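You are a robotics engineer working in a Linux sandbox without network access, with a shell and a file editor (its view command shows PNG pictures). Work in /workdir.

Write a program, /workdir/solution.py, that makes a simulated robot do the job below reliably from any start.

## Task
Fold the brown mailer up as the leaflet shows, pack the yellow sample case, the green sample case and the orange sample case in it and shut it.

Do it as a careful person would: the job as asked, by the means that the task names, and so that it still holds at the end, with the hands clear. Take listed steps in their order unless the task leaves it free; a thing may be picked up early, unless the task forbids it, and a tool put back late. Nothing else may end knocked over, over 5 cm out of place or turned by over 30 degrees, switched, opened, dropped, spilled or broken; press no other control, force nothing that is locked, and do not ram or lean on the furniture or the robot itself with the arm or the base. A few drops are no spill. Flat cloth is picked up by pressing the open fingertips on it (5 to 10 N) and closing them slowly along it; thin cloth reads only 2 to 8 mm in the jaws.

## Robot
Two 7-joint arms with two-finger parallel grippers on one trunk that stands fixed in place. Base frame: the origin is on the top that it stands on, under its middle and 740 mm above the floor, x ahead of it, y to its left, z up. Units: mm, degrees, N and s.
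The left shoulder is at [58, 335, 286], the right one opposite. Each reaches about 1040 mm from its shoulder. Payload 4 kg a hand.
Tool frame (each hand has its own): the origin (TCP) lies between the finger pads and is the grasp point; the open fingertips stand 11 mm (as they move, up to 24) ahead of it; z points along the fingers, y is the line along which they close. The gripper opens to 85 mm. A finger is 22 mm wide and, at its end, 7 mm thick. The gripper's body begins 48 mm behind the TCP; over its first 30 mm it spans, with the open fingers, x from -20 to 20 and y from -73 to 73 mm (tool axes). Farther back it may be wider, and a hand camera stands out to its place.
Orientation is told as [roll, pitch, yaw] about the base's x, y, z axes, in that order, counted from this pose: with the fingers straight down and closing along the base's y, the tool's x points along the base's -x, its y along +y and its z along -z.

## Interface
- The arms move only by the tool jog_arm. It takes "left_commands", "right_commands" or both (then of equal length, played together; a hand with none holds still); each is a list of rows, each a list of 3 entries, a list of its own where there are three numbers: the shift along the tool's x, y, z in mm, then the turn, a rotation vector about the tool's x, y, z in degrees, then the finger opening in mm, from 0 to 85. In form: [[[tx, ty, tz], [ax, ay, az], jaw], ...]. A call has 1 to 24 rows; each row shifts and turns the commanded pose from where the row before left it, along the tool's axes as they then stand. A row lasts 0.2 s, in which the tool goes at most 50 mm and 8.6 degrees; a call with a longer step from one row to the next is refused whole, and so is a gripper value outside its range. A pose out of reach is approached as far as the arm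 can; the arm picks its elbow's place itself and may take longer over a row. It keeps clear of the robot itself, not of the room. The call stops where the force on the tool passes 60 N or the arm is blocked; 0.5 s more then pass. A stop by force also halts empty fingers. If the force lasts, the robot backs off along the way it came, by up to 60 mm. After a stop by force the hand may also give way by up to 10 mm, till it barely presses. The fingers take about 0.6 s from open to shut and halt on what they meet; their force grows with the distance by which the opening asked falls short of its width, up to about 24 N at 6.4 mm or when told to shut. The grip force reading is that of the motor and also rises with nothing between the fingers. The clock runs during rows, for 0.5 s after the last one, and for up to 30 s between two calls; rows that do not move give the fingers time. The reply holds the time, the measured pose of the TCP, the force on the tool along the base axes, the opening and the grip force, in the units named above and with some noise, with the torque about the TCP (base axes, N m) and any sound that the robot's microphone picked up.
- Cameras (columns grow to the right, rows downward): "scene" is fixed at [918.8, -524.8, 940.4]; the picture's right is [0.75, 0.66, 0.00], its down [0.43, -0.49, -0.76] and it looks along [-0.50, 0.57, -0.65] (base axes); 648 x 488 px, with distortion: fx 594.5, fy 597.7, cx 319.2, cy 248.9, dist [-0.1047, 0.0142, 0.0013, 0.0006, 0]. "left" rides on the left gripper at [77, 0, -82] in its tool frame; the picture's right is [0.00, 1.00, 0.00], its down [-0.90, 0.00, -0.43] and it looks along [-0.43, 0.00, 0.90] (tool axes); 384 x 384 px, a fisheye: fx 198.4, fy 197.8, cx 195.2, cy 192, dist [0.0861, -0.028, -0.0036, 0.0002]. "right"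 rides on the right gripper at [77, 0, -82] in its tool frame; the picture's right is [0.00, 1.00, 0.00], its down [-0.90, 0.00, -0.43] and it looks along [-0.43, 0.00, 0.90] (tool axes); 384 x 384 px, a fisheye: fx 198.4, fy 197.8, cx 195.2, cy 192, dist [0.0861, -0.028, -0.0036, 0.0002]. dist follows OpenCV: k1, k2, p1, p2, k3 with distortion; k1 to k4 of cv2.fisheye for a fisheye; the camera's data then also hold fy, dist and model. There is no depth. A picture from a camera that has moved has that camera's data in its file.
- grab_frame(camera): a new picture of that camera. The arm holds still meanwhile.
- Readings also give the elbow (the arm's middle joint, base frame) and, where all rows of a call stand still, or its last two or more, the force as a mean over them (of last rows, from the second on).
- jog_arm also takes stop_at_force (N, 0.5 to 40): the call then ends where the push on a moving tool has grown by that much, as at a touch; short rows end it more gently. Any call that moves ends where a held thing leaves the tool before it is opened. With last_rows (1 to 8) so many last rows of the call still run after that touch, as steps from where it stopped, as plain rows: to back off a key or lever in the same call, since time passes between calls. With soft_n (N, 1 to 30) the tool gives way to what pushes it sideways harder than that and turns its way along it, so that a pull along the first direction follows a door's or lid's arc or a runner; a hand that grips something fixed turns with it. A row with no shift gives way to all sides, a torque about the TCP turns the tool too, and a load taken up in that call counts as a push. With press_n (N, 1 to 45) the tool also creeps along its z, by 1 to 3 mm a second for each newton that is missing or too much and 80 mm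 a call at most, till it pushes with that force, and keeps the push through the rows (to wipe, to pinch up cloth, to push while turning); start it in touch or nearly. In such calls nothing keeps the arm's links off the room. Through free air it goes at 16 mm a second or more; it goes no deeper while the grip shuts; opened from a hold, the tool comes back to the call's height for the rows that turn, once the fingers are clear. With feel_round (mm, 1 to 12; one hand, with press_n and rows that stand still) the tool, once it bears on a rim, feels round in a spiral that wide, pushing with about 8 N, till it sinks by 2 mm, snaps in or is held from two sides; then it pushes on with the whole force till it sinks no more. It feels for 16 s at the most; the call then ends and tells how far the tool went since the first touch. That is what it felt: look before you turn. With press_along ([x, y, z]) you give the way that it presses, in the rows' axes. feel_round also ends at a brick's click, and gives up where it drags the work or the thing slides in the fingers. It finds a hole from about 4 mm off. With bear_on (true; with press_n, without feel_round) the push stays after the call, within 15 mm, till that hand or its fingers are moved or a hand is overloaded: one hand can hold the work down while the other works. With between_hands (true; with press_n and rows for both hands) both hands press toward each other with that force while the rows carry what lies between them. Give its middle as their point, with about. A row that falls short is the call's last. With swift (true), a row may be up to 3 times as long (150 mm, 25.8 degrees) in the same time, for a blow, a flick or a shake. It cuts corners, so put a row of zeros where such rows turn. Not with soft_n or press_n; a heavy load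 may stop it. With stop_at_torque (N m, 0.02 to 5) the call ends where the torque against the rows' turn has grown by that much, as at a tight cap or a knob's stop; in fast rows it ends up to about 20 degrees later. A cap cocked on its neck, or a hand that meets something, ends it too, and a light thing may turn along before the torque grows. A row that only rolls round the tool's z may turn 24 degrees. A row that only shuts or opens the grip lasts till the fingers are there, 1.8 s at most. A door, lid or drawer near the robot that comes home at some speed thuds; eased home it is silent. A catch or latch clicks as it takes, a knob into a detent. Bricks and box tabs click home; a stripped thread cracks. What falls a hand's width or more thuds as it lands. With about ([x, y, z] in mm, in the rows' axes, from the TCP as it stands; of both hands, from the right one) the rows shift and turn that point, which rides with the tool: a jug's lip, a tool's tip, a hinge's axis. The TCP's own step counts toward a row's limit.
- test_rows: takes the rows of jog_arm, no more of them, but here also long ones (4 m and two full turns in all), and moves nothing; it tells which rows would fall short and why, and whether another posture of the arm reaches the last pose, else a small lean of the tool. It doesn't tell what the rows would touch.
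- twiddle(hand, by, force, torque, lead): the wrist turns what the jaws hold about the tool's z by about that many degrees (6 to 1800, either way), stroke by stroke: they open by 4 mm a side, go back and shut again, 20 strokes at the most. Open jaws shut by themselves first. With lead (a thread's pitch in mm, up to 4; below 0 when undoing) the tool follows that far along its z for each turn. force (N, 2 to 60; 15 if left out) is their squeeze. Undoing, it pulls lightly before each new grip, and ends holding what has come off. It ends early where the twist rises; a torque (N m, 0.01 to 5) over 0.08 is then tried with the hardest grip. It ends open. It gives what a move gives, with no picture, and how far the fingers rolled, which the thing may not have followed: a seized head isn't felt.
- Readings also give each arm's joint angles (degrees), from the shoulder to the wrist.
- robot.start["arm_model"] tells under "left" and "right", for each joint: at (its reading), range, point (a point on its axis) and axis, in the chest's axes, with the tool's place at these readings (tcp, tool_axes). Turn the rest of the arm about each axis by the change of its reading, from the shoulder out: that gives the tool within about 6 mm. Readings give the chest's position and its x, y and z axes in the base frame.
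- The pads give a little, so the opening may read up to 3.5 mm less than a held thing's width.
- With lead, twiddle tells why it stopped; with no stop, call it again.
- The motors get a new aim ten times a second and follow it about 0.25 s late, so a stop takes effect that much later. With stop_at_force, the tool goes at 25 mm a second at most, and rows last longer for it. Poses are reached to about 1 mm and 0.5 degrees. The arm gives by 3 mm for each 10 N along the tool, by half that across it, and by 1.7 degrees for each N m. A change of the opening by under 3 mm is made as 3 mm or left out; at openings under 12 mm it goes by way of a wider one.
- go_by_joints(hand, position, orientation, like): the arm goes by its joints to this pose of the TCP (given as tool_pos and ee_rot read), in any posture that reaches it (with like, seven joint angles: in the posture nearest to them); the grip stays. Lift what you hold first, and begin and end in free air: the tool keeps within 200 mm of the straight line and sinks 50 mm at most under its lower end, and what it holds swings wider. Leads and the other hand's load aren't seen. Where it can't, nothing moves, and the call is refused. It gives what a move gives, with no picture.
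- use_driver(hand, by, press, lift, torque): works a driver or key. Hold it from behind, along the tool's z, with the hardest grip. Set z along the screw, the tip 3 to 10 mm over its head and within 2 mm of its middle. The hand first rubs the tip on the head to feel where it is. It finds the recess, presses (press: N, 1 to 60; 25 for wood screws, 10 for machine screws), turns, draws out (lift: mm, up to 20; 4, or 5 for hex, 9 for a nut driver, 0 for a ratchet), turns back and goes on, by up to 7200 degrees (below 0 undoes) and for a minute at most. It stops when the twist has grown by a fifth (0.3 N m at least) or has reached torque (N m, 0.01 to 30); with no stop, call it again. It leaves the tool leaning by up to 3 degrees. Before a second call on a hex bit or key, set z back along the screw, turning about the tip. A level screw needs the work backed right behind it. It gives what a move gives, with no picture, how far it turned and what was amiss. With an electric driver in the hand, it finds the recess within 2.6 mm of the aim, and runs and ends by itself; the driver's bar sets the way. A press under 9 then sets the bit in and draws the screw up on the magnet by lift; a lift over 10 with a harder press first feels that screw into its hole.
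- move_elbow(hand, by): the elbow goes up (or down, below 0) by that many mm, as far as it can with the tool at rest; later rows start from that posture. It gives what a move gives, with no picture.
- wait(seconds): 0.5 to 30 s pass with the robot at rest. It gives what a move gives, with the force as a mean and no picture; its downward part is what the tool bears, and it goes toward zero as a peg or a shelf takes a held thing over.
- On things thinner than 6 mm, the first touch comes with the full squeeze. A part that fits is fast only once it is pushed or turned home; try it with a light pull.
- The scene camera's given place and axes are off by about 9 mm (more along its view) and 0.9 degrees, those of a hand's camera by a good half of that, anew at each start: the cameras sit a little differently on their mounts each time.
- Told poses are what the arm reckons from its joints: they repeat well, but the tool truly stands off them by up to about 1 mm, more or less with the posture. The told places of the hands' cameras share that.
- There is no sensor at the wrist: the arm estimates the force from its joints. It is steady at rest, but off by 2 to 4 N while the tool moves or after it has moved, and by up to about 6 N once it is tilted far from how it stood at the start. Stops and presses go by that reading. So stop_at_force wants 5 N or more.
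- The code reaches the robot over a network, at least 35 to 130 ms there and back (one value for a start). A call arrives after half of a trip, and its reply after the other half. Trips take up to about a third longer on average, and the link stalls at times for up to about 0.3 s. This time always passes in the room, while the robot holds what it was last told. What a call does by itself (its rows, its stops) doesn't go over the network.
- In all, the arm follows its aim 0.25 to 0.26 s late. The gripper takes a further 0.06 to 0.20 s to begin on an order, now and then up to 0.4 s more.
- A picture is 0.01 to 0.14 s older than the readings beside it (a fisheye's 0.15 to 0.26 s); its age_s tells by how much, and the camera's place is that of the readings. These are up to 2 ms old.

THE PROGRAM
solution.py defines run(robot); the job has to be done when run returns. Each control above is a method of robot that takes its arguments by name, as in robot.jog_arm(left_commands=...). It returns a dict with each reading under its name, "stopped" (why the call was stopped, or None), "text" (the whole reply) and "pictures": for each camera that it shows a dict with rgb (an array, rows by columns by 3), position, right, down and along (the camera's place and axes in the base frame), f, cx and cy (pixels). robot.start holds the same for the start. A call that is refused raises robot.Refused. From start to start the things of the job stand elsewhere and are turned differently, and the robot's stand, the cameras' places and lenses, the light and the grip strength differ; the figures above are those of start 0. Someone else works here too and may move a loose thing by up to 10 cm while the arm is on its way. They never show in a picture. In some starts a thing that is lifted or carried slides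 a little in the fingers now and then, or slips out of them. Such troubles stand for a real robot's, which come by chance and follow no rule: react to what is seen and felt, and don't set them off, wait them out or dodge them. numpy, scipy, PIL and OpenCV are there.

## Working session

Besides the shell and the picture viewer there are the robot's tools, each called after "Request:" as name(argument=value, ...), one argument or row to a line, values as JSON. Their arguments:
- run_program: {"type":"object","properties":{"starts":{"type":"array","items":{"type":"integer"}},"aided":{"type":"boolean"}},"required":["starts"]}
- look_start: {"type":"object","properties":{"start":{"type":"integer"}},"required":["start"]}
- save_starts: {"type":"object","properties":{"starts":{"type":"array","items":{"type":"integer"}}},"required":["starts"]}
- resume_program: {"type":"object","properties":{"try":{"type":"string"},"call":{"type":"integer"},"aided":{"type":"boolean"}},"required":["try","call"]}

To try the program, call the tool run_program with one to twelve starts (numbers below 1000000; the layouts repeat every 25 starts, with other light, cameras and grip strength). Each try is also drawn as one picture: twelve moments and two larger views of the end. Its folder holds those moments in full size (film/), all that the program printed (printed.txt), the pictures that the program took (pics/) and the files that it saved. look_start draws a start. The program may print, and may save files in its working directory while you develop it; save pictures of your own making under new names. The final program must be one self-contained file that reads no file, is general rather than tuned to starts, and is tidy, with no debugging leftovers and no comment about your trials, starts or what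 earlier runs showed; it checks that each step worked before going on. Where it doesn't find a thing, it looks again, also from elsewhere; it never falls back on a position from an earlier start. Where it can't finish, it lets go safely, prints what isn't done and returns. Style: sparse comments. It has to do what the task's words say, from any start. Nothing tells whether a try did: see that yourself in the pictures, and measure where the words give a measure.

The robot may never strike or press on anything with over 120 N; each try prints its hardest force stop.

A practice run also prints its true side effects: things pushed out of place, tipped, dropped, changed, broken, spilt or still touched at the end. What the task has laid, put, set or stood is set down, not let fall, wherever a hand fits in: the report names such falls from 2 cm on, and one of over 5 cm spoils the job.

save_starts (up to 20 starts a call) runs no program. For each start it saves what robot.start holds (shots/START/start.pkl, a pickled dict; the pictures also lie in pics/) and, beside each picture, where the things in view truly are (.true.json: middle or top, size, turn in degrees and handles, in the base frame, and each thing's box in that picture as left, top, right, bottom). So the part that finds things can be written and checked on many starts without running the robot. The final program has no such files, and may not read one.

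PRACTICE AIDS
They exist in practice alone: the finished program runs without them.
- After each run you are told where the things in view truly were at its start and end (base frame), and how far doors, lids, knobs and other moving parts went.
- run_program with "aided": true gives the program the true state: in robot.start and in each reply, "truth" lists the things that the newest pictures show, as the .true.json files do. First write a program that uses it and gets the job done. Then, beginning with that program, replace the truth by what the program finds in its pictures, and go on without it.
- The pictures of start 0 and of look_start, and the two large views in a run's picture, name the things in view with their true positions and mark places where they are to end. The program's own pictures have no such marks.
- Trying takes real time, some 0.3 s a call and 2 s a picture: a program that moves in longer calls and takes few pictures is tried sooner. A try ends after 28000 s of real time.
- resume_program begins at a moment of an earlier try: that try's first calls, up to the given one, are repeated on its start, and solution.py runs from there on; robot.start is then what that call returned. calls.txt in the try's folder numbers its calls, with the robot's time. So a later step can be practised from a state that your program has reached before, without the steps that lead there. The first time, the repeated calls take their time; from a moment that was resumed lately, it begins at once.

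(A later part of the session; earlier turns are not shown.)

View /tmp/a.png

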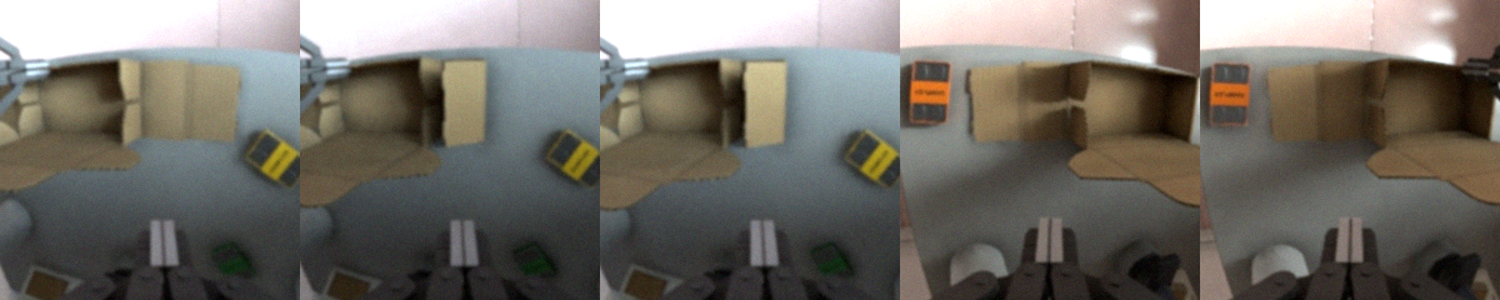

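```bash
cd /workdir && wc -l src/*.py && cat src/4_job.py
```

```text
  215 src/1_base.py
  334 src/2_vision.py
  117 src/3_folds.py
  725 src/4_job.py
 1391 total

# ---------------------------------------------------------------- the job

def pair(name, angle):
    return {(name, s): angle for s in HANDS}


def side_angles(s):
    return {("outer", s): 90, ("top", s): 82, ("inner", s): 97}


def is_locked(angles):
    return angles.get(("outer", RIGHT), 0) > 45


def case_pose(hand, frame, grasp, z=0, slack=16):
    """The hand over a case that lies in this frame; it leans toward a quarter of the case."""
    quarter, lean, yaw = grasp
    jaw = min(85, (76 if quarter % 180 else 46) + slack)
    pose = in_base(frame + [0, 0, quarter], at(3 - 0.3 * lean, 0, z + 4 + 11 * sind(lean), yaw, (lean, 0), jaw))
    outward = atand(*wrist(hand, pose)[1::-1])
    pose[3] = hand * 180 + outward + wrap(pose[3] - 180 - outward)
    return pose


def fits_mailer(grasp):
    return grasp[0] % 180 == 0 and grasp[1] <= 30 and grasp[2] == 180


GRASPS = sorted(product((0, 180, 90, 270), range(10, 46, 5), (180, 0)),
                key=lambda g: g[1] + 25 * (not fits_mailer(g)) + 5 * (g[0] % 180 > 0) + 20 * (g[2] == 0))


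class Job:
    def __init__(self, robot):
        self.robot, self.arms = robot, Arms(robot)
        self.mounts = {hand: np.zeros(6) for hand in HANDS}
        self.mailer = Body(mailer_panels(), 3, [1, 2])
        self.cases = {}
        self.holder = self.work = self.bare = self.clutter = None

    # ------------------------------------------------------------ looking

    def view(self, hand):
        name = HANDS[hand]
        picture = self.robot.grab_frame(camera=name)["pictures"][name]
        return View(picture, self.mounts[hand], self.arms.aim[hand], self.arms.aim[-hand])

    def views_from(self, ways):
        self.arms.move(ways, dwell=2)
        return [self.view(hand) for hand in ways]

    def look_round(self, attempt=0):
        self.arms.frame = BASE
        views = []
        for x, y, yaw in ((320, 170, 180), (190, 200, 270)):
            views += self.views_from({hand: [at(x, 85 + hand * (y + 60 * attempt), 260, hand * yaw, (0, 0), 0)]
                                      for hand in HANDS})
        return views

    def look_down(self, f, z):
        """Both hands look at the flat blank, from farther ahead where that is too near a shoulder."""
        frame = self.arms.frame = self.mailer.frame
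        ways = {}
        for hand in HANDS:
            poses = [at(f + 15 * k, hand * 120, z + 5 * k, hand * 180, (10, 0), 0) for k in range(12)]
            pose = next((pose for pose in poses if in_reach(hand, in_base(frame, pose))), poses[-1])
            ways[hand] = [at(z=max(pose[2], self.arms.now(hand)[2])), pose]
        return self.views_from(ways)

    def inspect(self, expected=None, limits=None, hands=HANDS):
        """Finds the mailer and its loose panels again; tells whether the named creases are within limits."""
        arms, mailer = self.arms, self.mailer
        angles = {**mailer.angles, **(expected or {})}
        hinges = [] if is_locked(angles) else ["front", "back"]
        if angles.get("back", 0) > 45:
            hinges += ["lid", "flap"] if "flap" in angles else ["lid"]
        hinges += [name for name in limits or {} if name not in hinges]
        start = mailer.frame
        for attempt in range(3):
            arms.frame = start
            views = self.views_from({hand: [at(40, hand * 200, 200, lean=(5, hand * 20)),
                                            at(-50 + 30 * attempt, hand * 200, 230 + 20 * attempt,
                                               hand * 180, (0, hand * 20), 0)]
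                                     for hand in hands if hand != self.holder})
            mailer.frame, mailer.angles = start, dict(angles)
            overlay(mailer, views, hinges)
            if fit(mailer, views, hinges) > 0.6:
                arms.frame = mailer.frame
                return all(low <= mailer.angles[name] <= high for name, (low, high) in (limits or {}).items())
        mailer.frame, mailer.angles = start, angles
        raise Failed("the mailer does not look as it should")

    def look_in(self, hand):
        """Where the cases lie in the mailer, as f and r."""
        box = self.arms.frame = self.mailer.frame
        view, = self.views_from({hand: [at(z=110), at(0, 0, 130, hand * 180, (12, 0), 0)]})
        found = {colour: find_band(colour, view, box, 20) for colour in CASES}
        return {colour: spot for colour, spot in found.items() if spot is not None}

    def search_case(self, colour, views=None):
        """Each further look is from elsewhere and settles for a weaker match."""
        looks = []
        for attempt, enough in enumerate((1.1, 0.95, 0.8)):
            looks.insert(0, views if views and not attempt else self.look_round(attempt))
            for look in looks:
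                frame = find_case(colour, look, Grid(-100, 480, -460, 600, 4), enough)
                if frame is not None:
                    self.cases[colour] = frame
                    return
        raise Failed(f"the {colour} case is not to be seen")

    def sees_blank(self, views):
        if not find_blank(self.mailer, views):
            return False
        ahead = abs(self.mailer.frame[2]) < 60
        if not ahead and fit(self.mailer, views) > 0.33:
            raise Failed("the blank's front does not face a table edge that the arms can work at")
        return ahead

    def survey(self):
        arms, mailer = self.arms, self.mailer
        # Where the blank faces another way, a wall may stand ahead: look before the arms reach out.
        for x, z in ((290, 330), (250, 380)):
            if self.sees_blank(self.views_from({hand: [at(x, 110 + hand * 170, z, jaw=0)] for hand in HANDS})):
                break
        arms.move({hand: [at(430, 90 + hand * 240, 330)] for hand in HANDS})
        for hand in HANDS:
            arms.swing(hand, at(400, 90 + hand * 220, 330, hand * 180, (0, 0), 0))
        every = []
        for attempt, enough in enumerate((0.2, 0.18, 0.15)):
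            views = self.look_round(attempt)
            every += views
            if not self.sees_blank(views):
                continue
            if fit(mailer, views + self.look_down(40, 150), mounts=list(self.mounts.values())) < 0.65:
                continue
            edge, score = find_table_edge(every, mailer, mailer.frame,
                                          range(-30, 31), range(40, 330, 3), range(-400, 400, 8))
            if score > enough:
                break
        else:
            raise Failed("the blank or the table's edge is not to be seen")
        self.work = np.array([*place(edge, [-72, place(inverse(edge), [330, 90])[1]]), edge[2]])
        for colour in CASES:
            self.search_case(colour, views)
        self.map_table(views, edge)
        return True

    def map_table(self, views, front):
        """Marks the cells of the table that are bare, and those on which other things stand."""
        sides = [find_table_edge(views, self.mailer, self.work,
                                 [front[2] + 90 * s], range(150, 620, 3), s * np.arange(-60, 150, 3)) for s in HANDS]
        enough = max(0.2, 0.6 * max(score for _, score in sides))
        table = TABLE.mosaic(views, lambda tint: np.ones(tint.shape[:2]), 0) > 0.5
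        for edge in [front] + [edge for edge, score in sides if score > enough]:
            table &= place(inverse(edge), TABLE.xy)[..., 0] < -5
        known = self.mailer.cover(TABLE.project, TABLE.shape)
        for frame in self.cases.values():
            known |= self.footprint(frame)
        odd = TABLE.mosaic(views, lambda tint: np.hypot(tint[..., 0], tint[..., 1]) > 0.16, 0) > 0.3
        odd &= table & (cv2.dilate(known, np.ones((9, 9), np.uint8)) == 0)
        self.clutter = cv2.morphologyEx(odd.astype(np.uint8), cv2.MORPH_OPEN, np.ones((2, 2), np.uint8)) > 0
        self.bare = table & ~self.clutter

    # ------------------------------------------------------------ cases

    @staticmethod
    def footprint(frame, margin=0):
        return (np.abs(place(inverse(frame), TABLE.xy)) - margin < [40, 25]).all(-1).astype(np.uint8)

    def heights(self, colour):
        """How high all but this case stands on each cell, with some room around it."""
        heights = self.clutter * 42.0 * (self.footprint(self.cases[colour], 20) == 0)
        for other, frame in self.cases.items():
            if other != colour:
                heights[self.footprint(frame) > 0] = 22
        for x, y, radius, top in ((58, 335, 46, 400), (58, -335, 46, 400), (0, 0, 25, 900), (0, 0, 58, 110)):
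            heights = np.maximum(heights, top * (np.linalg.norm(TABLE.xy - [x, y], axis=-1) < radius))
        heights[TABLE.xy[..., 0] < -75] = 900
        points = self.mailer.points()
        points = points[points[:, 2] > 12]
        col, row = np.round(TABLE.project(points)).astype(int).T
        np.maximum.at(heights, (row.clip(0, TABLE.shape[0] - 1), col.clip(0, TABLE.shape[1] - 1)), points[:, 2] + 8)
        return cv2.dilate(heights, cv2.getStructuringElement(cv2.MORPH_ELLIPSE, (5, 5)))

    @staticmethod
    def has_room(heights, pose):
        points = np.vstack(gripper_parts(pose))
        return (points[:, 2] > TABLE.read(heights, points)).all()

    def can_work(self, heights, hand, pose):
        twist = pose[3] - hand * 180 - atand(*wrist(hand, pose)[1::-1])
        return (abs(twist) < 150 and in_reach(hand, pose) and in_reach(hand, raised(pose, 270))
                and self.has_room(heights, pose))

    def can_grasp(self, heights, hand, frame, grasp):
        return self.can_work(heights, hand, case_pose(hand, frame, grasp))

    def approach(self, hand, pose):
        """Brings the hand high over this pose, and the other out of its way; False if it can't go on down."""
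        arms = self.arms
        arms.frame = BASE
        arms.go(-hand, at(z=280), at(380, 90 - hand * 240, 280))
        arms.go(hand, at(z=max(280, arms.now(hand)[2])))
        try:
            arms.swing(hand, raised(pose, 270))
        except self.robot.Refused:
            return False
        return arms.can_go(hand, raised(pose, 100), pose)

    def look_at(self, colour, hand, pose):
        """Finds the case from above this pose; tells whether it lies where it was thought to."""
        x, y, turn = before = self.cases[colour]
        views = self.views_from({hand: [raised(pose, 100)]})
        seen = find_case(colour, views, Grid(x - 170, x + 170, y - 170, y + 170, 2), expected=(x, y))
        if seen is None:
            self.lose(hand, colour)
            return False
        self.cases[colour] = np.array([*seen[:2], turn + wrap(2 * (seen[2] - turn)) / 2])
        return np.abs(self.cases[colour] - before).max() < 12

    def pick(self, colour):
        """Lifts the case a little; gives the hand and the grasp."""
        barred = []
        for _ in range(10):
            frame, heights = self.cases[colour], self.heights(colour)
            if self.in_mailer(frame):
                raise Failed(f"the {colour} case fell into the mailer")
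            hand = LEFT if frame[1] > self.work[1] - 20 else RIGHT
            grasp = next((g for g in GRASPS if g not in barred and self.can_grasp(heights, hand, frame, g)), None)
            if grasp is None:
                self.draw_out(colour, hand)
                barred = []
                continue
            pose = case_pose(hand, frame, grasp)
            if not (self.approach(hand, pose) and self.look_at(colour, hand, pose)):
                barred = barred + [grasp] if np.abs(self.cases[colour] - frame).max() < 12 else []
            elif self.close_on(hand, self.cases[colour], grasp):
                return hand, grasp
            else:
                self.lose(hand, colour)
        raise Failed(f"the {colour} case could not be picked up")

    def draw_out(self, colour, hand):
        """Draws a case that can't be grasped toward the open table, with a fingertip on its top."""
        arms, start, heights = self.arms, self.cases[colour], self.heights(colour)
        shifts = [np.array([*rot2(-hand * way) @ [70, 0], 0]) for way in (20, 0, 45, -20, 70)]
        shifts = [shift for shift in shifts if (self.bare & (heights == 0))[self.footprint(start + shift) > 0].all()]
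        towards = sorted(range(-70, 91, 10), key=lambda toward: abs(toward - 20))
        for off, shift, lean, toward in product((-8, 6), shifts, range(10, 46, 5), towards):
            on_top = raised(pressing(off, 0, hand * 180, (lean, 0), 0, 3), 14)
            first, last = (in_base([*spot[:2], -hand * toward], on_top) for spot in (start, start + shift))
            if all(self.can_work(heights, hand, pose) for pose in (first, last)) and self.approach(hand, first):
                if self.look_at(colour, hand, first):
                    arms.go(hand, raised(first, 12))
                    arms.go(hand, first, step=3, dwell=1)
                    arms.go(hand, last, step=7, dwell=1)
                    arms.go(hand, raised(last, 20), step=10)
                    self.cases[colour] = start + shift
                    self.look_at(colour, hand, last)
                return
        raise Failed(f"there is no room to take the {colour} case")

    def close_on(self, hand, frame, grasp):
        arms = self.arms
        arms.go(hand, case_pose(hand, frame, grasp, 24))
        if not arms.go(hand, case_pose(hand, frame, grasp), step=5, touch=12):
            return False
        arms.go(hand, case_pose(hand, frame, grasp, 0, -10), dwell=3)
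        return self.holds(hand, grasp) and self.carry(hand, grasp, case_pose(hand, frame, grasp, 40, -10))

    def holds(self, hand, grasp):
        return abs(self.arms.gap(hand) - (76 if grasp[0] % 180 else 46)) < 5

    def lose(self, hand, colour):
        self.arms.go(hand, at(jaw=max(self.arms.now(hand)[6], 58)), dwell=2)
        self.arms.go(hand, at(z=280))
        self.straighten(hand)
        self.search_case(colour)

    def straighten(self, *hands):
        """Parks the hands in the plain posture; over many moves an elbow wanders toward its stops."""
        arms = self.arms
        arms.frame = self.work
        for hand in hands:
            arms.go(hand, at(z=280, jaw=0))
            arms.swing(hand, at(20, hand * 220, 280, hand * 180, (0, 0), 0))
        arms.frame = self.mailer.frame

    def in_mailer(self, frame):
        f, r = place(inverse(self.mailer.frame), frame[:2])
        return self.mailer.angles.get("front", 0) > 45 and abs(f) < 54 and abs(r) < 92

    def route(self, heights, hand, goal, rises=(0,)):
        """A way to this pose that keeps in reach and over all else, if need be by bowing round the shoulder."""
        here = self.arms.aim[hand]
        outward = atand(*((here + goal)[:2] / 2 - SHOULDERS[hand][:2])[::-1])
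        for rise, bow in product(rises, (0, 50, 100)):
            way = [here + (goal - here) * t + np.r_[rot2(outward) @ [bow * sind(180 * t), 0], rise, 0, 0, 0, 0]
< truncated lines 307-428 >
...go(hand, at(z=10), step=5, touch=10)
            arms.go(hand, at(r=slot * 23), step=5, dwell=1)
            arms.go(hand, at(r=slot * 18))
        return False

    def close_up(self):
        """Draws the outer cases inward by their tops, so that the lid's wings pass outside them."""
        arms = self.arms
        spots = self.look_in(LEFT)
        for _ in range(3):
            if len(spots) < len(CASES) or max(abs(r) for _, r in spots.values()) < 52:
                break
            pose = partial(pressing, np.mean([f for f, _ in spots.values()]) - 8, 0, 180, (16, 0))
            arms.go(LEFT, raised(pose(85, 0), 80), raised(pose(85, 0), 27))
            arms.go(LEFT, *[raised(pose(jaw, 3), 17) for jaw in np.linspace(85, 57, 8)], step=3, dwell=1)
            spots = self.look_in(LEFT)
        arms.go(LEFT, at(30, 200, 180))
        self.inspect()
        return len(spots) == len(CASES) and all(f < 9 and abs(r) < 58 for f, r in spots.values())

    # ------------------------------------------------------------ folding

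    def press(self, hand, *pose):
        pose = pressing(*pose)
        self.arms.go(hand, at(pose[0], pose[1], 50, pose[3], pose[4:6], pose[6]), raised(pose, 12))
        self.arms.go(hand, pose, step=4, dwell=2)

    def find_flat(self):
        for attempt in range(3):
            views = self.look_down(-30, 150 + 50 * attempt)
            overlay(self.mailer, views, [])
            if fit(self.mailer, views) > 0.6:
                self.arms.frame = self.mailer.frame
                return
        raise Failed("the blank is not to be seen")

    def drag_to_edge(self):
        arms = self.arms
        for _ in range(8):
            self.find_flat()
            start = self.mailer.frame
            error = self.work - start
            way = np.linalg.norm(error[:2])
            if way < 4 and abs(error[2]) < 1.5:
                return True
            end = start + error * min(1.12 + 4 / (way + 1.7 * abs(error[2])), 130 / (way + 1.7 * abs(error[2])))
            for f, lean in ((0, 10), (30, 10), (30, 20), (50, 25), (70, 25), (80, 35)):
                poses = {hand: pressing(f, hand * 120, hand * 180, (lean, 0), 0, 6) for hand in HANDS}
                if all(in_reach(hand, in_base(start, pose)) for hand, pose in poses.items()):
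                    break
            arms.move({hand: [raised(pose, 60), raised(pose, 14)] for hand, pose in poses.items()})
            arms.move({hand: [pose] for hand, pose in poses.items()}, step=5, dwell=2)
            arms.frame = end
            arms.move({hand: [pose] for hand, pose in poses.items()}, step=7, dwell=1)
            arms.move({hand: [raised(pose, 25)] for hand, pose in poses.items()})
            self.mailer.frame = start + (end - start) / 1.12
        raise Failed("the blank does not slide to the table's edge")

    def is_off(self, f, r, turn):
        return (np.abs(self.work - self.mailer.frame) > [f, r, turn]).any()

    def loosen_back(self):
        """Swings the floor up about the back crease, which then keeps the lid off the table."""
        arms = self.arms
        if self.is_off(12, 40, 5):
            self.drag_to_edge()
        arms.go(LEFT, at(160, 130, 80))
        self.press(RIGHT, -88, 0, -90, (-15, 0), 0, 8)
        arms.go(LEFT, at(165, 35, 30, 180, (45, 0), 0), at(150, 35, -28), under_floor(-3))
        arms.go(LEFT, *arc(under_floor, -3, 30), *arc(under_floor, 30, 82), step=15, dwell=20)
        arms.go(LEFT, *arc(under_floor, 82, 30), step=15)
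        arms.go(LEFT, at(135), at(z=180, lean=(25, 0)), at(20, 35, 180, lean=(15, 0)))
        arms.go(RIGHT, at(z=30), at(-90, -150, 200, lean=(0, 0)))
        arms.go(LEFT, *arc(lambda a: at(-54 + 150 * cosd(a), 35, 8 + 150 * sind(a)), 62, 0), step=10)
        arms.go(LEFT, at(z=60))
        return self.inspect({"back": 38}, {"back": (22, 55)})

    def fold_front(self):
        arms = self.arms
        if self.is_off(15, 40, 6):
            self.drag_to_edge()
        arms.move({LEFT: [at(160, 130, 60)], RIGHT: [at(-20, -30, 160, -90, (0, 0))]})
        self.press(RIGHT, -12, 0, -90, (-20, 0), 0, 8)
        arms.go(LEFT, at(165, 35, 30, 180, (45, 0), 0), at(150, 35, -28), under_front(-6))
        arms.go(LEFT, *arc(under_front, -6, 60), *arc(under_front, 60, 148), step=10, dwell=22)
        arms.go(LEFT, *arc(under_front, 148, 70), at(130, 35, 70), step=10)
        arms.move({LEFT: [at(z=120)], RIGHT: [at(z=160)]})
        return self.inspect({"front": 85}, {"front": (65, 110)})

    def fold_back(self):
        arms, start = self.arms, self.mailer.angles["back"] - 5
        arms.go(RIGHT, at(80, -180, 120, -270, (0, -28), 70))
        self.press(RIGHT, 0, -180, -270, (0, -28), 70, 5)
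        first = behind_wing(start)
        arms.go(LEFT, at(60, 0, 200, 90, (0, 0)), at(-150, -112, 200), at(first[0] - 8, -112, 170, lean=(-10, 0)),
                at(z=first[2]))
        arms.go(LEFT, *arc(behind_wing, start, 110, 5), *arc(behind_wing, 110, 140, 5), step=15)
        arms.go(LEFT, behind_back(138, 110), behind_back(138, 75), behind_back(140, 50), step=10)
        arms.go(LEFT, *arc(behind_back, 140, 165, 4), dwell=22)
        arms.go(LEFT, *arc(behind_back, 165, 135, 5), behind_back(130, 120), step=10)
        arms.go(LEFT, *arc(behind_wing, 125, 75, 5), step=15)
        arms.go(LEFT, at(z=270), at(20, 150, 270, 180, (0, 0)))
        arms.go(RIGHT, at(z=100))
        return self.inspect({"back": 92, "front": 66, **pair("back ear", -33)}, {"back": (72, 110), "front": (50, 110)})

    def hold(self, hand, r=35):
        """Pinches the front wall, which squares the mailer to the hand, and slides it back to its place."""
        arms = self.arms
        if self.holder == hand:
            return
        if self.holder:
            self.let_go()
        for _ in range(3):
            pose = on_front(hand, r, 90 if is_locked(self.mailer.angles) else 76, 44)
            arms.go(hand, at(60, hand * 150, 170), pose + [17, 0, 70, 0, 0, 0, 0], pose)
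            arms.go(hand, at(jaw=0), dwell=3)
            arms.go(hand, on_front(hand, r, 90, 0), turn=4, dwell=1)
            self.holder = hand
            if 1.5 < arms.gap(hand) < 7:
                break
            self.let_go()
        else:
            raise Failed("the front wall could not be held")
        self.mailer.angles["front"] = 90
        if self.is_off(10, 10, 3):
            arms.frame = self.mailer.frame = self.work
            arms.go(hand, on_front(hand, r, 90, 0), step=10, turn=2, dwell=1)
            self.inspect()

    def let_go(self, expected=None, limits=None):
        hand, self.holder = self.holder, None
        if not is_locked(self.mailer.angles):
            self.arms.go(hand, on_front(hand, 35, 84, 0))
        self.arms.go(hand, at(jaw=36), dwell=2)
        self.arms.go(hand, at(75, z=130))
        return self.inspect(expected, limits)

    def fold_ears(self, s):
        arms = self.arms
        self.hold(-s)
        pose = on_back_ear(s, 0) - [32, 0, 0, 0, 0, 0, 0]
        arms.go(s, at(-20, s * 190, 130, pose[3], (20, s * 30), 0), at(pose[0], s * 190, 110),
                at(r=s * 140, z=70, lean=pose[4:6]), pose)
        for ear, start in ((on_back_ear, 0), (on_front_ear, -20)):
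            path = partial(ear, s)
            if start:
                arms.go(s, raised(path(start), 50), path(start))
            arms.go(s, *arc(path, start, 60), *arc(path, 60, 165), step=10, dwell=22)
            arms.go(s, *arc(path, 165, 70), at(25 if start else -25, s * 135, 45), at(z=90), step=15)
        return self.inspect({("back ear", s): 92, ("front ear", s): 92, "back": 78},
                            {("back ear", s): (50, 140), ("front ear", s): (50, 140)})

    def square_back(self, s):
        """The inner wall only passes the back wall while that stands upright."""
        def push(a):
            f, z = under(54, 159, a, 10, 28, 7)
            return at(-f, s * 110, z, s * 270, (-10, 0), 0)

        arms, pose = self.arms, push(55)
        self.hold(-s)
        arms.go(s, at(-20, s * 220, 170, s * 270, (0, 0), 0), at(pose[0], s * 200, 170, lean=(-10, 0)),
                at(z=pose[2]), pose)
        arms.go(s, *arc(push, 55, 90, 5), step=15, dwell=10)
        arms.go(s, *arc(push, 90, 65, 5), at(r=s * 220), step=15)
        return self.inspect({"back": 88}, {"back": (80, 98)})

    def fold_side(self, s):
        arms = self.arms
        self.hold(-s)
        pose = under_side(s, 25)
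        arms.move({s: [at(0, s * 265, 110, s * 180, (10, s * 45), 0)], -s: [tilting(s, 12)]}, turn=4)
        arms.go(s, pose + [0, s * 35, -4, 0, 0, 0, 0], pose, step=20)
        arms.go(-s, tilting(s, 0), turn=3)
        # The wall brushes past the lid's wing here, which takes a slow hand.
        arms.go(s, *arc(partial(under_side, s), 25, 60), *arc(partial(under_side, s), 60, 85, 2), step=15)
        arms.heard = ""
        arms.go(s, *arc(partial(over_side, s), 5, 90), *arc(partial(over_side, s), 90, 160), step=10)
        for _ in range(3):
            arms.go(s, at(0, s * 89, 9, jaw=20), at(0, s * 94.5, 9, jaw=0), step=3, dwell=5)
            arms.go(s, at(jaw=26), at(z=85))
            arms.go(s, at(0, s * 94, 76, lean=(10, 0), jaw=0), dwell=2)
            arms.go(s, at(z=61), step=3, dwell=2)
            arms.go(s, at(z=110))
            if "click" in arms.heard:
                return self.inspect({**side_angles(s), "back": 89}, {("outer", s): (75, 105)})
            arms.go(s, at(0, s * 85, 90, jaw=50), at(z=30))
        arms.go(s, at(z=110))
        return self.inspect(side_angles(s), {name: (75, 105) for name in side_angles(s)})

    def fold_wing(self, s):
        arms, path = self.arms, partial(on_wing, s)
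        self.hold(-s, 0)
        pose = path(0) - [16, 0, 0, 0, 0, 0, 0]
        arms.go(s, at(0, s * 190, 150, s * 270, (16, s * 35), 0), at(pose[0], s * 175, 120, lean=pose[4:6]), pose)
        arms.go(s, *arc(path, 0, 60), *arc(path, 60, 165), step=10, dwell=22)
        arms.go(s, *arc(path, 165, 75), at(0, s * 150, 115), step=15)
        return self.inspect({("wing", s): 91}, {("wing", s): (83, 115)})

    def fold_flap(self):
        self.hold(RIGHT, 0)
        arms, start = self.arms, self.mailer.angles.get("flap", 0)
        pose = on_flap(start, 44)
        arms.go(LEFT, at(-10, 190, 200, 180, (0, 30)), pose + [0, 70, 19, 0, 0, 0, 0], pose)
        arms.go(LEFT, at(jaw=0), dwell=3)
        arms.go(LEFT, *arc(on_flap, start, 96), dwell=3)
        arms.go(LEFT, *arc(on_flap, 96, 58), at(jaw=26), dwell=2)
        pose = on_flap(58, 26)
        arms.go(LEFT, at(*(pose[:3] - 70 * axes(pose)[:, 2])), at(0, 200, 220, 180, (0, 30)))
        return self.let_go({"flap": 50}, {"flap": (35, 90)})

    def tuck(self):
        """The right hand backs the mailer while the left leads the flap in."""
        arms, angles = self.arms, self.mailer.angles
        if angles["lid"] > 66:
            return True
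        if angles["lid"] > 25:
            way = arc(partial(on_lid, 48), 60, 164) + arc(on_lid, 50, 78, 2)
        else:
            way = arc(on_lid, -2, 64, 3) + arc(on_lid, 64, 78, 2)
        arms.swing(RIGHT, at(-110, -130, 200, 0, (-10, 0), 0))
        arms.go(RIGHT, at(-100, 0, 130, 0, (-30, 0), 60), at(-90, z=52))
        arms.go(RIGHT, at(-65), step=5)
        arms.go(LEFT, at(20, 150, 250, 270, (0, 10), 39), raised(way[0], 40))
        arms.go(LEFT, *way, step=8, turn=4)
        arms.go(LEFT, *arc(on_lid, 78, 90, 2), step=8, turn=4, touch=12, dwell=3)
        arms.go(LEFT, at(z=230), at(30, 200))
        arms.go(RIGHT, at(-100), at(z=130), at(-110, -130, 200, lean=(-10, 0)))
        self.straighten(RIGHT)
        return self.inspect({"lid": 80, "flap": 98}, {"lid": (66, 96)})

    def press_shut(self):
        arms = self.arms
        arms.go(LEFT, at(32, 0, 150, 180, (5, 0), 0), at(z=100))
        arms.go(LEFT, at(z=62), step=4, touch=12, dwell=8)
        down = arms.measured(LEFT)[2] < 69
        arms.go(LEFT, at(z=150))
        return self.inspect({"lid": 80}, {"lid": (84, 96)}) and down

    # ------------------------------------------------------------ all of it

    def withdraw(self):
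        """Sets down what a hand holds, opens it and draws it back."""
        arms, self.holder = self.arms, None
        arms.frame = BASE
        for hand in HANDS:
            with suppress(Failed, self.robot.Refused):
                if arms.gap(hand) > 40 and arms.gap(hand) > arms.aim[hand][6] + 6:
                    arms.go(hand, at(z=6), step=5, touch=8)
                arms.go(hand, at(jaw=min(85, arms.gap(hand) + 14)), dwell=2)
                pose = arms.now(hand)
                if pose[2] < 260:
                    back = pose[:3] - 40 * axes(pose)[:, 2]
                    arms.go(hand, at(*back), at(z=max(back[2], 150), lean=pose[4:6] * 0.7), at(z=280, lean=(0, 0)))

    def attempt(self, step):
        """Gives None once the step has worked, else what went wrong last."""
        trouble = None
        for _ in range(3):
            try:
                if self.bare is not None:
                    self.straighten(*(hand for hand in HANDS if hand != self.holder))
                if trouble and (self.mailer.angles or not self.is_off(12, 40, 5)):
                    self.inspect()
                if step():
                    return None
                trouble = "it did not come out right"
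            except Exception as error:
                trouble = str(error)
            self.withdraw()
            if self.bare is None:
                break
        return trouble

    def steps(self):
        yield "look the table over", self.survey
        yield "move cases out of the way", self.clear_table
        yield "slide the blank to the table's edge", self.drag_to_edge
        yield "loosen the back crease", self.loosen_back
        yield "fold the front wall", self.fold_front
        yield "fold the back wall", self.fold_back
        for s in (LEFT, RIGHT):
            yield f"fold the {HANDS[s]} ears", partial(self.fold_ears, s)
        yield "square the back wall", partial(self.square_back, RIGHT)
        for s in (RIGHT, LEFT):
            yield f"lock the {HANDS[s]} side wall", partial(self.fold_side, s)
        for colour in CASES:
            yield f"pack the {colour} case", partial(self.pack, colour)
        yield "close the cases up", self.close_up
        for s in (RIGHT, LEFT):
            yield f"fold the {HANDS[s]} wing", partial(self.fold_wing, s)
        yield "bend the flap", self.fold_flap
        yield "tuck the flap in", self.tuck
        yield "press the lid shut", self.press_shut


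def run(robot):
    job = Job(robot)
    steps = list(job.steps())
    for index, (name, step) in enumerate(steps):
        trouble = job.attempt(step)
        if trouble:
            print(f"Could not {name}: {trouble}. Not done:", "; ".join(name for name, _ in steps[index:]))
            return
    print("The mailer is folded, packed and shut.")
```

```bash
cd /workdir && cat src/3_folds.py
```

```text
# ---------------------------------------------------------------- finger paths, by a crease's angle

def arc(pose, start, end, every=8):
    return [pose(a) for a in np.linspace(start, end, max(2, int(abs(end - start) / every) + 1))]


def against(point, normal, yaw, lean):
    """The shut fingers against the face of a panel that passes through the point."""
    normal = np.array(normal, float)
    x, y, z = normal @ axes(at(0, 0, 0, yaw, lean, 0))
    depth = max(11 * abs(x) + thick * abs(y) + up * z for thick, up in ((6.5, 0), (10, 14), (13, 26)))
    return at(*(point + normal * (depth + 1.5)), yaw, lean, 0)


def under(crease, length, angle, lean, overlap, half):
    """Distance and height of a leaning fingertip that carries the free edge of a panel."""
    slope = max(angle, 90 - lean)
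    return (crease + length * cosd(angle) + 1.5 * sind(angle) - overlap * cosd(slope) + half * cosd(lean),
            1.5 + length * sind(angle) - 1.5 * cosd(angle) - overlap * sind(slope) - half * sind(lean))


def pressing(f, r, yaw, lean, jaw, depth):
    x, y, _ = np.abs(axes(at(0, 0, 0, yaw, lean, jaw))[2])
    return at(f, r, 3 + 11 * x + (jaw / 2 + 5) * y - depth, yaw, lean, jaw)


def raised(pose, by):
    return pose + [0, 0, by, 0, 0, 0, 0]


def under_floor(a):
    f, z = under(-54, 171.8, a, 45, 15, 11)
    return at(f, 35, z)


def under_front(a):
    lean = np.interp(a, [45, 100], [45, 28])
    f, z = under(54, 63.8, a, lean, 14, 11)
    return at(f, 35, z, lean=(lean, 0))


def behind_wing(a):
    lean = np.interp(a, [100, 120], [10, 0])
    f, z = under(54, 159, a, lean, 28, 7)
    return at(-f, np.interp(a, [122, 140], [-110, -75]), z, lean=(-lean, 0))


def behind_back(a, up=48):
    return against((-54 - up * cosd(a), -72, 1.5 + up * sind(a)), (-sind(a), 0, -cosd(a)), 90, (0, 0))


def on_front(hand, r, a, jaw):
    return at(54 + 40 * cosd(a), hand * r, 1.5 + 38.5 * sind(a), hand * 270, (90 - a, hand * 30), jaw)


def on_back_ear(s, a):
    lean = np.interp(a, [0, 60, 120], [21, 22, 18]), s * np.interp(a, [20, 60, 140], [46, 42, 5])
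    z, back = np.interp(a, [60, 150], [32, 38]), np.interp(a, [0, 160], [84, 72])
    return against((-54 - z * cosd(back) + 31 * sind(a), s * (95 + 31 * cosd(a)), z), (-cosd(a), s * sind(a), 0),
                   s * np.interp(a, [50, 120], [270, 180]), lean)


def on_front_ear(s, a):
    return against((54 - 30 * sind(a), s * (95 + 30 * cosd(a)), 40), (cosd(a), s * sind(a), 0), s * 180, (5, s * 10))


def tilting(s, a):
    """The hold on the front wall that tips the mailer so that side s comes off the table."""
    r, z = rot2(a) @ [63, 40]
    return at(54, s * (r - 98), z, lean=(0, -s * (30 + a)))


def under_side(s, a):
    r, z = under(98, 131, a, 45, 14, 6.5)
    return at(0, s * r, z, s * 180, (10, s * 45), 0)


def over_side(s, a):
    """One finger rolls the inner wall in while the other keeps the outer wall up."""
    top = min(a * 0.8, 97)
    lean = np.interp(a, [0, 45, 90, 140], [45, 18, 12, 0])
    normal, across = np.array([cosd(a), sind(a)]), np.array([cosd(lean), -sind(lean)])
    pad = np.array([98 - 6.5 * sind(top), 65 + 6.5 * cosd(top)]) + 1.5 * normal
    pad += np.interp(a, [20, 70, 115, 160], [48, 34, 34, 58]) * np.array([-normal[1], normal[0]])
    pad += across * 6.5 * np.clip(0.5 + 2 * normal @ across, 0, 1)
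    jaw = min(np.interp(a, [15, 50], [0, 60]), (np.interp(a, [90, 130], [109, 100]) - pad[0]) / across[0])
    r, z = pad + across * jaw / 2
    return at(0, s * r, z, s * 180, (10, s * lean), jaw)


def on_wing(s, a):
    lean = np.interp(a, [0, 60, 150], [16, 22, 26]), s * np.interp(a, [20, 70, 120, 160], [54, 44, 30, 10])
    point = -54 + 38 * sind(a) + np.interp(a, [0, 90, 170], [4, 0, -4]), s * (87 + 38 * cosd(a)), 106
    return against(point, (-cosd(a), s * sind(a), 0), s * np.interp(a, [60, 140], [270, 180]), lean)


def on_flap(a, jaw=0):
    upright, crease, turn = at(-54, 61, 211, 90, (0, 75), jaw), np.array([-54, 0, 169.5]), rot3([0, a, 0])
    return pose_from(turn @ (upright[:3] - crease) + crease, turn @ axes(upright), upright)


def on_lid(a, slope=None):
    """The rear finger leads the lid down; the front one bends the flap in behind the front wall."""
    crease = np.array([-54 + np.interp(a, [25, 50, 70, 86], [0, -5, -5, -2]), 64.5])
    lid = np.array([sind(a), cosd(a)])
    lean = np.interp(a, [15, 50, 64, 72, 78, 84], [0, 22, 32, 18, 11, 0])
    jaw = np.interp(a, [78, 82], [39, 55])
    half_jaw = np.array([cosd(lean), -sind(lean)]) * jaw / 2
    if a <= 78:
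        slope = slope or np.interp(a, [-2, 5, 25, 40, 50, 58, 64, 78], [46, 73, 107, 145, 169, 175, 177, 180])
        flap = np.array([sind(slope), cosd(slope)])
        down = np.interp(a, [0, 40, 64, 72, 78], [32, 35, 35, 22, 13])
        f, z = crease + 105 * lid + down * flap + 1.5 * np.array([-flap[1], flap[0]]) - half_jaw
    else:
        f, z = crease + 67 * lid + 1.5 * np.array([-lid[1], lid[0]]) + half_jaw
    return at(f, 0, z, 270, (lean, 0), jaw)
```

```bash
cd /workdir && cat src/1_base.py && sed -n 300,432p src/4_job.py
```

```text
"""Folds the mailer, packs the three sample cases in it and shuts it.

A frame is [x, y, turn] on the table; in the mailer's, f points to its front and r to the left.
A pose is [f, r, z, yaw, lean_f, lean_r, jaw] of the fingertips; NaN keeps a value as it is.
"""
import math
from contextlib import suppress
from functools import partial
from itertools import product

import cv2
import numpy as np
from scipy.optimize import least_squares
from scipy.spatial.transform import Rotation

LEFT, RIGHT = 1, -1
HANDS = {LEFT: "left", RIGHT: "right"}
BASE = np.zeros(3)
DOWN = np.diag([-1.0, 1.0, -1.0])
SHOULDERS = {hand: np.array([58.0, 335.0 * hand, 286.0]) for hand in HANDS}


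class Failed(Exception):
    pass


# ---------------------------------------------------------------- geometry

def sind(a):
    return math.sin(math.radians(a))


def cosd(a):
    return math.cos(math.radians(a))


def atand(y, x):
    return math.degrees(math.atan2(y, x))


def wrap(a):
    return (a + 180) % 360 - 180


def rot2(a):
    return np.array([[cosd(a), -sind(a)], [sind(a), cosd(a)]])


def rot3(vector):
    return cv2.Rodrigues(np.radians(np.array(vector, float)))[0]


def place(frame, points):
    out = np.array(points, float)
    out[..., :2] = out[..., :2] @ rot2(frame[2]).T + frame[:2]
    return out


def inverse(frame):
    return np.array([*-rot2(-frame[2]) @ frame[:2], -frame[2]])


def at(f=None, r=None, z=None, yaw=None, lean=(None, None), jaw=None):
    return np.array([f, r, z, yaw, *lean, jaw], float)


def in_base(frame, pose):
    return at(*place(frame, pose[:3]), pose[3] + frame[2], rot2(frame[2]) @ pose[4:6], pose[6])


def axes(pose):
    return rot3([-pose[5], pose[4], 0]) @ rot3([0, 0, pose[3]]) @ DOWN


def tip_length(jaw):
    return math.sqrt(57.5 ** 2 - (jaw / 2 - 5.7) ** 2) - 33.2


def tcp(pose):
    return pose[:3] - axes(pose)[:, 2] * tip_length(pose[6])


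def pose_from(tip, tool, like):
    up = -tool[:, 2]
    level = max(math.hypot(*up[:2]), 1e-9)
    lean = up[:2] / level * atand(level, up[2])
    upright = rot3([lean[1], -lean[0], 0]) @ tool @ DOWN
    return at(*tip, like[3] + wrap(atand(upright[1, 0], upright[0, 0]) - like[3]), lean, like[6])


def wrist(hand, pose):
    """From the shoulder to the wrist."""
    return tcp(pose) - axes(pose)[:, 2] * 309.5 - SHOULDERS[hand]


def in_reach(hand, pose):
    """Whether elbow and wrist keep off their stops, with the elbow up."""
    arm = wrist(hand, pose)
    length = np.linalg.norm(arm)
    if not 262 < length < 715:
        return False
    dip = math.degrees(math.acos((314 ** 2 + length ** 2 - 421 ** 2) / (2 * 314 * length)))
    forearm = rot3(np.array([-arm[1], arm[0], 0]) * dip / math.hypot(*arm[:2])) @ arm / length
    return forearm @ axes(pose)[:, 2] > cosd(110)


def gripper_parts(pose):
    """Points that fill the fingers, the knuckles, the body, the camera and the wrist."""
    gap, wide = pose[6] / 2, 63 + pose[6] * 0.15
    boxes = [(-11, 11, s * gap, s * (gap + 12), 0, 38) for s in (1, -1)]
    boxes += [(-17, 17, s * max(gap - 12, 0), s * min(gap + 40, wide), 40, 70) for s in (1, -1)]
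    boxes += [(-22, 22, -wide, wide, 70, 100), (-57, 45, -42, 42, 110, 150),
              (45, 100, -22, 22, 108, 142), (-42, 42, -42, 42, 150, 380)]
    tool, parts = axes(pose) * [1, 1, -1], []
    for box in boxes:
        spans = [np.linspace(a, b, 2 + int(abs(b - a) / 24)) for a, b in zip(box[::2], box[1::2])]
        parts.append(np.stack(np.meshgrid(*spans), -1).reshape(-1, 3) @ tool.T + pose[:3])
    return parts


# ---------------------------------------------------------------- motion

class Arms:
    def __init__(self, robot):
        self.robot, self.reply = robot, robot.start
        self.frame, self.heard = BASE, ""
        self.aim = {hand: at(0, 0, 0, 0, (0, 0), min(85, self.gap(hand))) for hand in HANDS}
        self.aim = {hand: self.measured(hand) for hand in HANDS}

    def call(self, control, **arguments):
        self.reply = getattr(self.robot, control)(**arguments)
        self.heard += str(self.reply.get("heard") or "")
        return self.reply

    def gap(self, hand):
        return self.reply[HANDS[hand] + "_finger_gap"]

    def measured(self, hand):
        name, aim = HANDS[hand], self.aim[hand]
        tool = Rotation.from_euler("xyz", self.reply[name + "_ee_rot"], degrees=True).as_matrix() @ DOWN
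        return pose_from(self.reply[name + "_tool_pos"] + tool[:, 2] * tip_length(aim[6]), tool, aim)

    def now(self, hand):
        return in_base(inverse(self.frame), self.aim[hand])

    @staticmethod
    def rows(poses):
        return [[(axes(a).T @ (tcp(b) - tcp(a))).tolist(),
                 Rotation.from_matrix(axes(a).T @ axes(b)).as_rotvec(degrees=True).tolist(), float(b[6])]
                for a, b in zip(poses, poses[1:])]

    def path(self, ways, step, turn):
        here = {hand: self.now(hand) for hand in ways}
        path = []
        for i in range(max(map(len, ways.values()))):
            shift = {hand: np.nan_to_num(way[i] - here[hand]) if i < len(way) else np.zeros(7)
                     for hand, way in ways.items()}
            count = max(max(math.hypot(*d[:3]) / step, (abs(d[3]) + math.hypot(*d[4:6])) / turn)
                        for d in shift.values())
            count = max(1, math.ceil(count - 1e-6))
            path += [{hand: here[hand] + shift[hand] * k / count for hand in ways} for k in range(1, count + 1)]
            here = {hand: here[hand] + shift[hand] for hand in ways}
        return path

    def move(self, ways, step=33, turn=8.5, dwell=0, touch=None):
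        """Moves the hands through their lists of poses; False if a touch cut that short."""
        path = self.path(ways, step, turn)
        path += path[-1:] * dwell
        options = {"stop_at_force": touch} if touch else {}
        setbacks = 0
        while path:
            part = [{hand: in_base(self.frame, poses[hand]) for hand in ways} for poses in path[:24]]
            rows = {HANDS[hand] + "_commands": self.rows([self.aim[hand]] + [p[hand] for p in part]) for hand in ways}
            stopped = self.call("jog_arm", **rows, **options)["stopped"]
            self.aim.update(part[-1])
            reached = {hand: self.measured(hand) for hand in ways}
            misses = [max(np.linalg.norm((reached[hand] - p[hand])[:6]) for hand in ways) for p in part]
            if not stopped and "out of reach" not in self.reply["text"] and misses[-1] < 25:
                path = path[24:]
                continue
            # The robot now counts its rows from where it stands.
            done = int(np.argmin(misses))
            self.aim.update({hand: np.r_[reached[hand][:6], part[done][hand][6]] for hand in ways})
            if stopped and "held thing" not in stopped:
                if touch:
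                    return False
                raise Failed(stopped)
            setbacks += 1
            if setbacks > 8 or misses[done] > 45:
                raise Failed("an arm fell short of its aim")
            rest = [poses for poses in path[done:] if stopped or poses is not path[done]]
            path = self.path({hand: [poses[hand] for poses in rest] for hand in ways}, step, turn)
        return True

    def go(self, hand, *way, **options):
        return self.move({hand: way}, **options)

    def can_go(self, hand, *way):
        poses = [self.aim[hand]] + [in_base(self.frame, pose) for pose in way]
        reply = self.robot.test_rows(**{HANDS[hand] + "_commands": self.rows(poses)})
        return "every row is in reach" in reply["text"]

    def swing(self, hand, pose):
        """Goes by the joints, into the plain posture with the elbow up."""
        pose = in_base(self.frame, pose)
        x, y, _ = wrist(hand, pose)
        first = -hand * atand(y, x)
        self.call("go_by_joints", hand=HANDS[hand], position=tcp(pose).tolist(),
                  orientation=Rotation.from_matrix(axes(pose) @ DOWN).as_euler("xyz", degrees=True).tolist(),
                  like=[first, 20, 0, 90, 0, 70, 180 - first - hand * pose[3]])
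        self.aim[hand] = pose
        if self.reply["stopped"]:
            self.aim[hand] = self.measured(hand)
            raise Failed(self.reply["stopped"])

            way = [here + (goal - here) * t + np.r_[rot2(outward) @ [bow * sind(180 * t), 0], rise, 0, 0, 0, 0]
                   for t in np.linspace(0, 1, 10)]
            if all(in_reach(hand, pose) and self.has_room(heights, pose) for pose in way[1:]):
                return way + [goal]
        return None

    def carry(self, hand, grasp, *way):
        self.arms.go(hand, *way, step=25, turn=6)
        return self.holds(hand, grasp)

    def set_down(self, hand, frame, grasp, floor=0):
        arms = self.arms
        arms.go(hand, case_pose(hand, frame, grasp, floor - 0.5, -10), step=5, touch=12)
        if not self.holds(hand, grasp):
            return False
        arms.go(hand, at(jaw=case_pose(hand, frame, grasp, 0, 5)[6]), dwell=2)
        arms.go(hand, raised(arms.now(hand), 30), step=10)
        return True

    def set_aside(self, colour, hand, grasp, zone, for_packing):
        """Puts the held case on the nearest free spot outside the zone."""
        arms, start, heights = self.arms, self.cases[colour], self.heights(colour)
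        room = cv2.distanceTransform((self.bare & (heights == 0) & (zone == 0)).astype(np.uint8), cv2.DIST_L2, 5)
        distance = np.linalg.norm(TABLE.xy - start[:2], axis=-1)
        free = (room * TABLE.cell > 35) & (distance < 300) & (hand * (TABLE.xy[..., 1] - self.work[1]) > 0)
        free[1::2] = free[:, 1::2] = False
        spots = TABLE.xy[free][np.argsort((distance - 0.5 * TABLE.xy[..., 0])[free])]
        again = [(quarter, lean, 180) for quarter in (0, 180) for lean in (10, 15)] if for_packing else [grasp]
        for spot, turn in product(spots, sorted(range(-90, 91, 15), key=abs)):
            frame = np.array([*spot, start[2] + turn])
            over = case_pose(hand, frame, grasp, 40, -10)
            way = (TABLE.read(room, place(frame, rectangle(-38, 38, -23, 23))).min() * TABLE.cell > 14
                   and self.can_grasp(heights, hand, frame, grasp)
                   and any(self.can_grasp(heights, hand, frame, other) for other in again)
                   and self.route(heights, hand, over))
            if way and arms.can_go(hand, *way, raised(over, -40)):
                if self.carry(hand, grasp, *way) and self.set_down(hand, frame, grasp):
                    self.cases[colour] = frame
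                    arms.go(hand, at(z=280))
                else:
                    self.lose(hand, colour)
                return
        self.set_down(hand, start, grasp)
        raise Failed(f"there is no free spot for the {colour} case")

    def work_zone(self):
        """Where the blank passes on its way to the table's edge, and where the hands will work."""
        start = self.mailer.frame
        f, r = np.moveaxis(place(inverse(self.work), TABLE.xy), -1, 0)
        zone = (np.hypot(f + 54, np.maximum(np.abs(r) - 142, 0)) < 70).astype(np.uint8)
        for t in np.linspace(0, 1, 12):
            self.mailer.frame = start + (self.work - start) * t
            zone |= self.mailer.cover(TABLE.project, TABLE.shape)
        self.mailer.frame = start
        return cv2.dilate(zone, np.ones((5, 5), np.uint8))

    def clear_table(self):
        zone = self.work_zone()
        for _ in range(7):
            colour = next((c for c, frame in self.cases.items() if (self.footprint(frame) & zone).any()), None)
            if colour is None:
                return True
            hand, grasp = self.pick(colour)
            self.set_aside(colour, hand, grasp, zone, False)
            self.straighten(hand)
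        raise Failed("a case stays in the way")

    def pack(self, colour):
        """Lays the case in the middle; the first two are then pushed to the sides."""
        if self.holder:
            self.let_go()
        slot = (LEFT, RIGHT, 0)[list(CASES).index(colour)]
        for _ in range(6):
            if self.in_mailer(self.cases[colour]):
                hand = slot or LEFT
            else:
                hand, grasp = self.pick(colour)
                if not fits_mailer(grasp):
                    zone = cv2.dilate(self.mailer.cover(TABLE.project, TABLE.shape), np.ones((21, 21), np.uint8))
                    self.set_aside(colour, hand, grasp, zone, True)
                    continue
                self.lay_in(colour, hand, grasp, slot)
            done = self.stow(colour, hand, slot)
            self.arms.go(hand, at(z=110), at(30, hand * 200, 180))
            self.straighten(hand)
            if done:
                return True
            self.search_case(colour)
        return False

    def lay_in(self, colour, hand, grasp, slot):
        arms, box = self.arms, self.mailer.frame
        self.inspect(hands=[-hand])
        if (np.abs(self.mailer.frame - box) < [7, 7, 3]).all():
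            self.mailer.frame = box
        arms.frame, box, heights = BASE, self.mailer.frame, self.heights(colour)
        goal = np.array([*place(box, [-6, 16 * slot]), box[2] - grasp[0]])
        over = case_pose(hand, goal, grasp, 80, -10)
        beside = in_base(box, in_base(inverse(box), over) + [10, hand * 210, 0, 0, 0, 0, 0])
        way = self.route(heights, hand, beside, (0, 40, 80, 120, 160))
        if not way:
            raise Failed(f"there is no way to the mailer for the {colour} case")
        if self.carry(hand, grasp, *way, over):
            # The case may have slid along the fingers.
            band = find_band(colour, *self.views_from({hand: [over]}), goal, 97)
            if band is not None:
                goal[:2] = place(goal, [-np.clip(band[0], -20, 20), 0])
            if self.carry(hand, grasp, case_pose(hand, goal, grasp, 80, -10), case_pose(hand, goal, grasp, 40, -10)):
                self.set_down(hand, goal, grasp, 3)

    def stow(self, colour, hand, slot):
        """Pushes the case to its side of the mailer; False if it is not in there."""
        arms = self.arms
        for _ in range(3):
            spot = self.look_in(hand).get(colour)
            if spot is None:
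                return False
            f, r = spot
            self.cases[colour] = np.array([*place(arms.frame, spot), arms.frame[2]])
            if r * slot > 52 or not slot:
                return True
            arms.go(hand, at(f, np.clip(r - slot * 37, -40, 40), 90), at(z=35))
            arms.go(hand, at(z=10), step=5, touch=10)
            arms.go(hand, at(r=slot * 23), step=5, dwell=1)
            arms.go(hand, at(r=slot * 18))
        return False

    def close_up(self):
        """Draws the outer cases inward by their tops, so that the lid's wings pass outside them."""
        arms = self.arms
        spots = self.look_in(LEFT)
        for _ in range(3):
            if len(spots) < len(CASES) or max(abs(r) for _, r in spots.values()) < 52:
```

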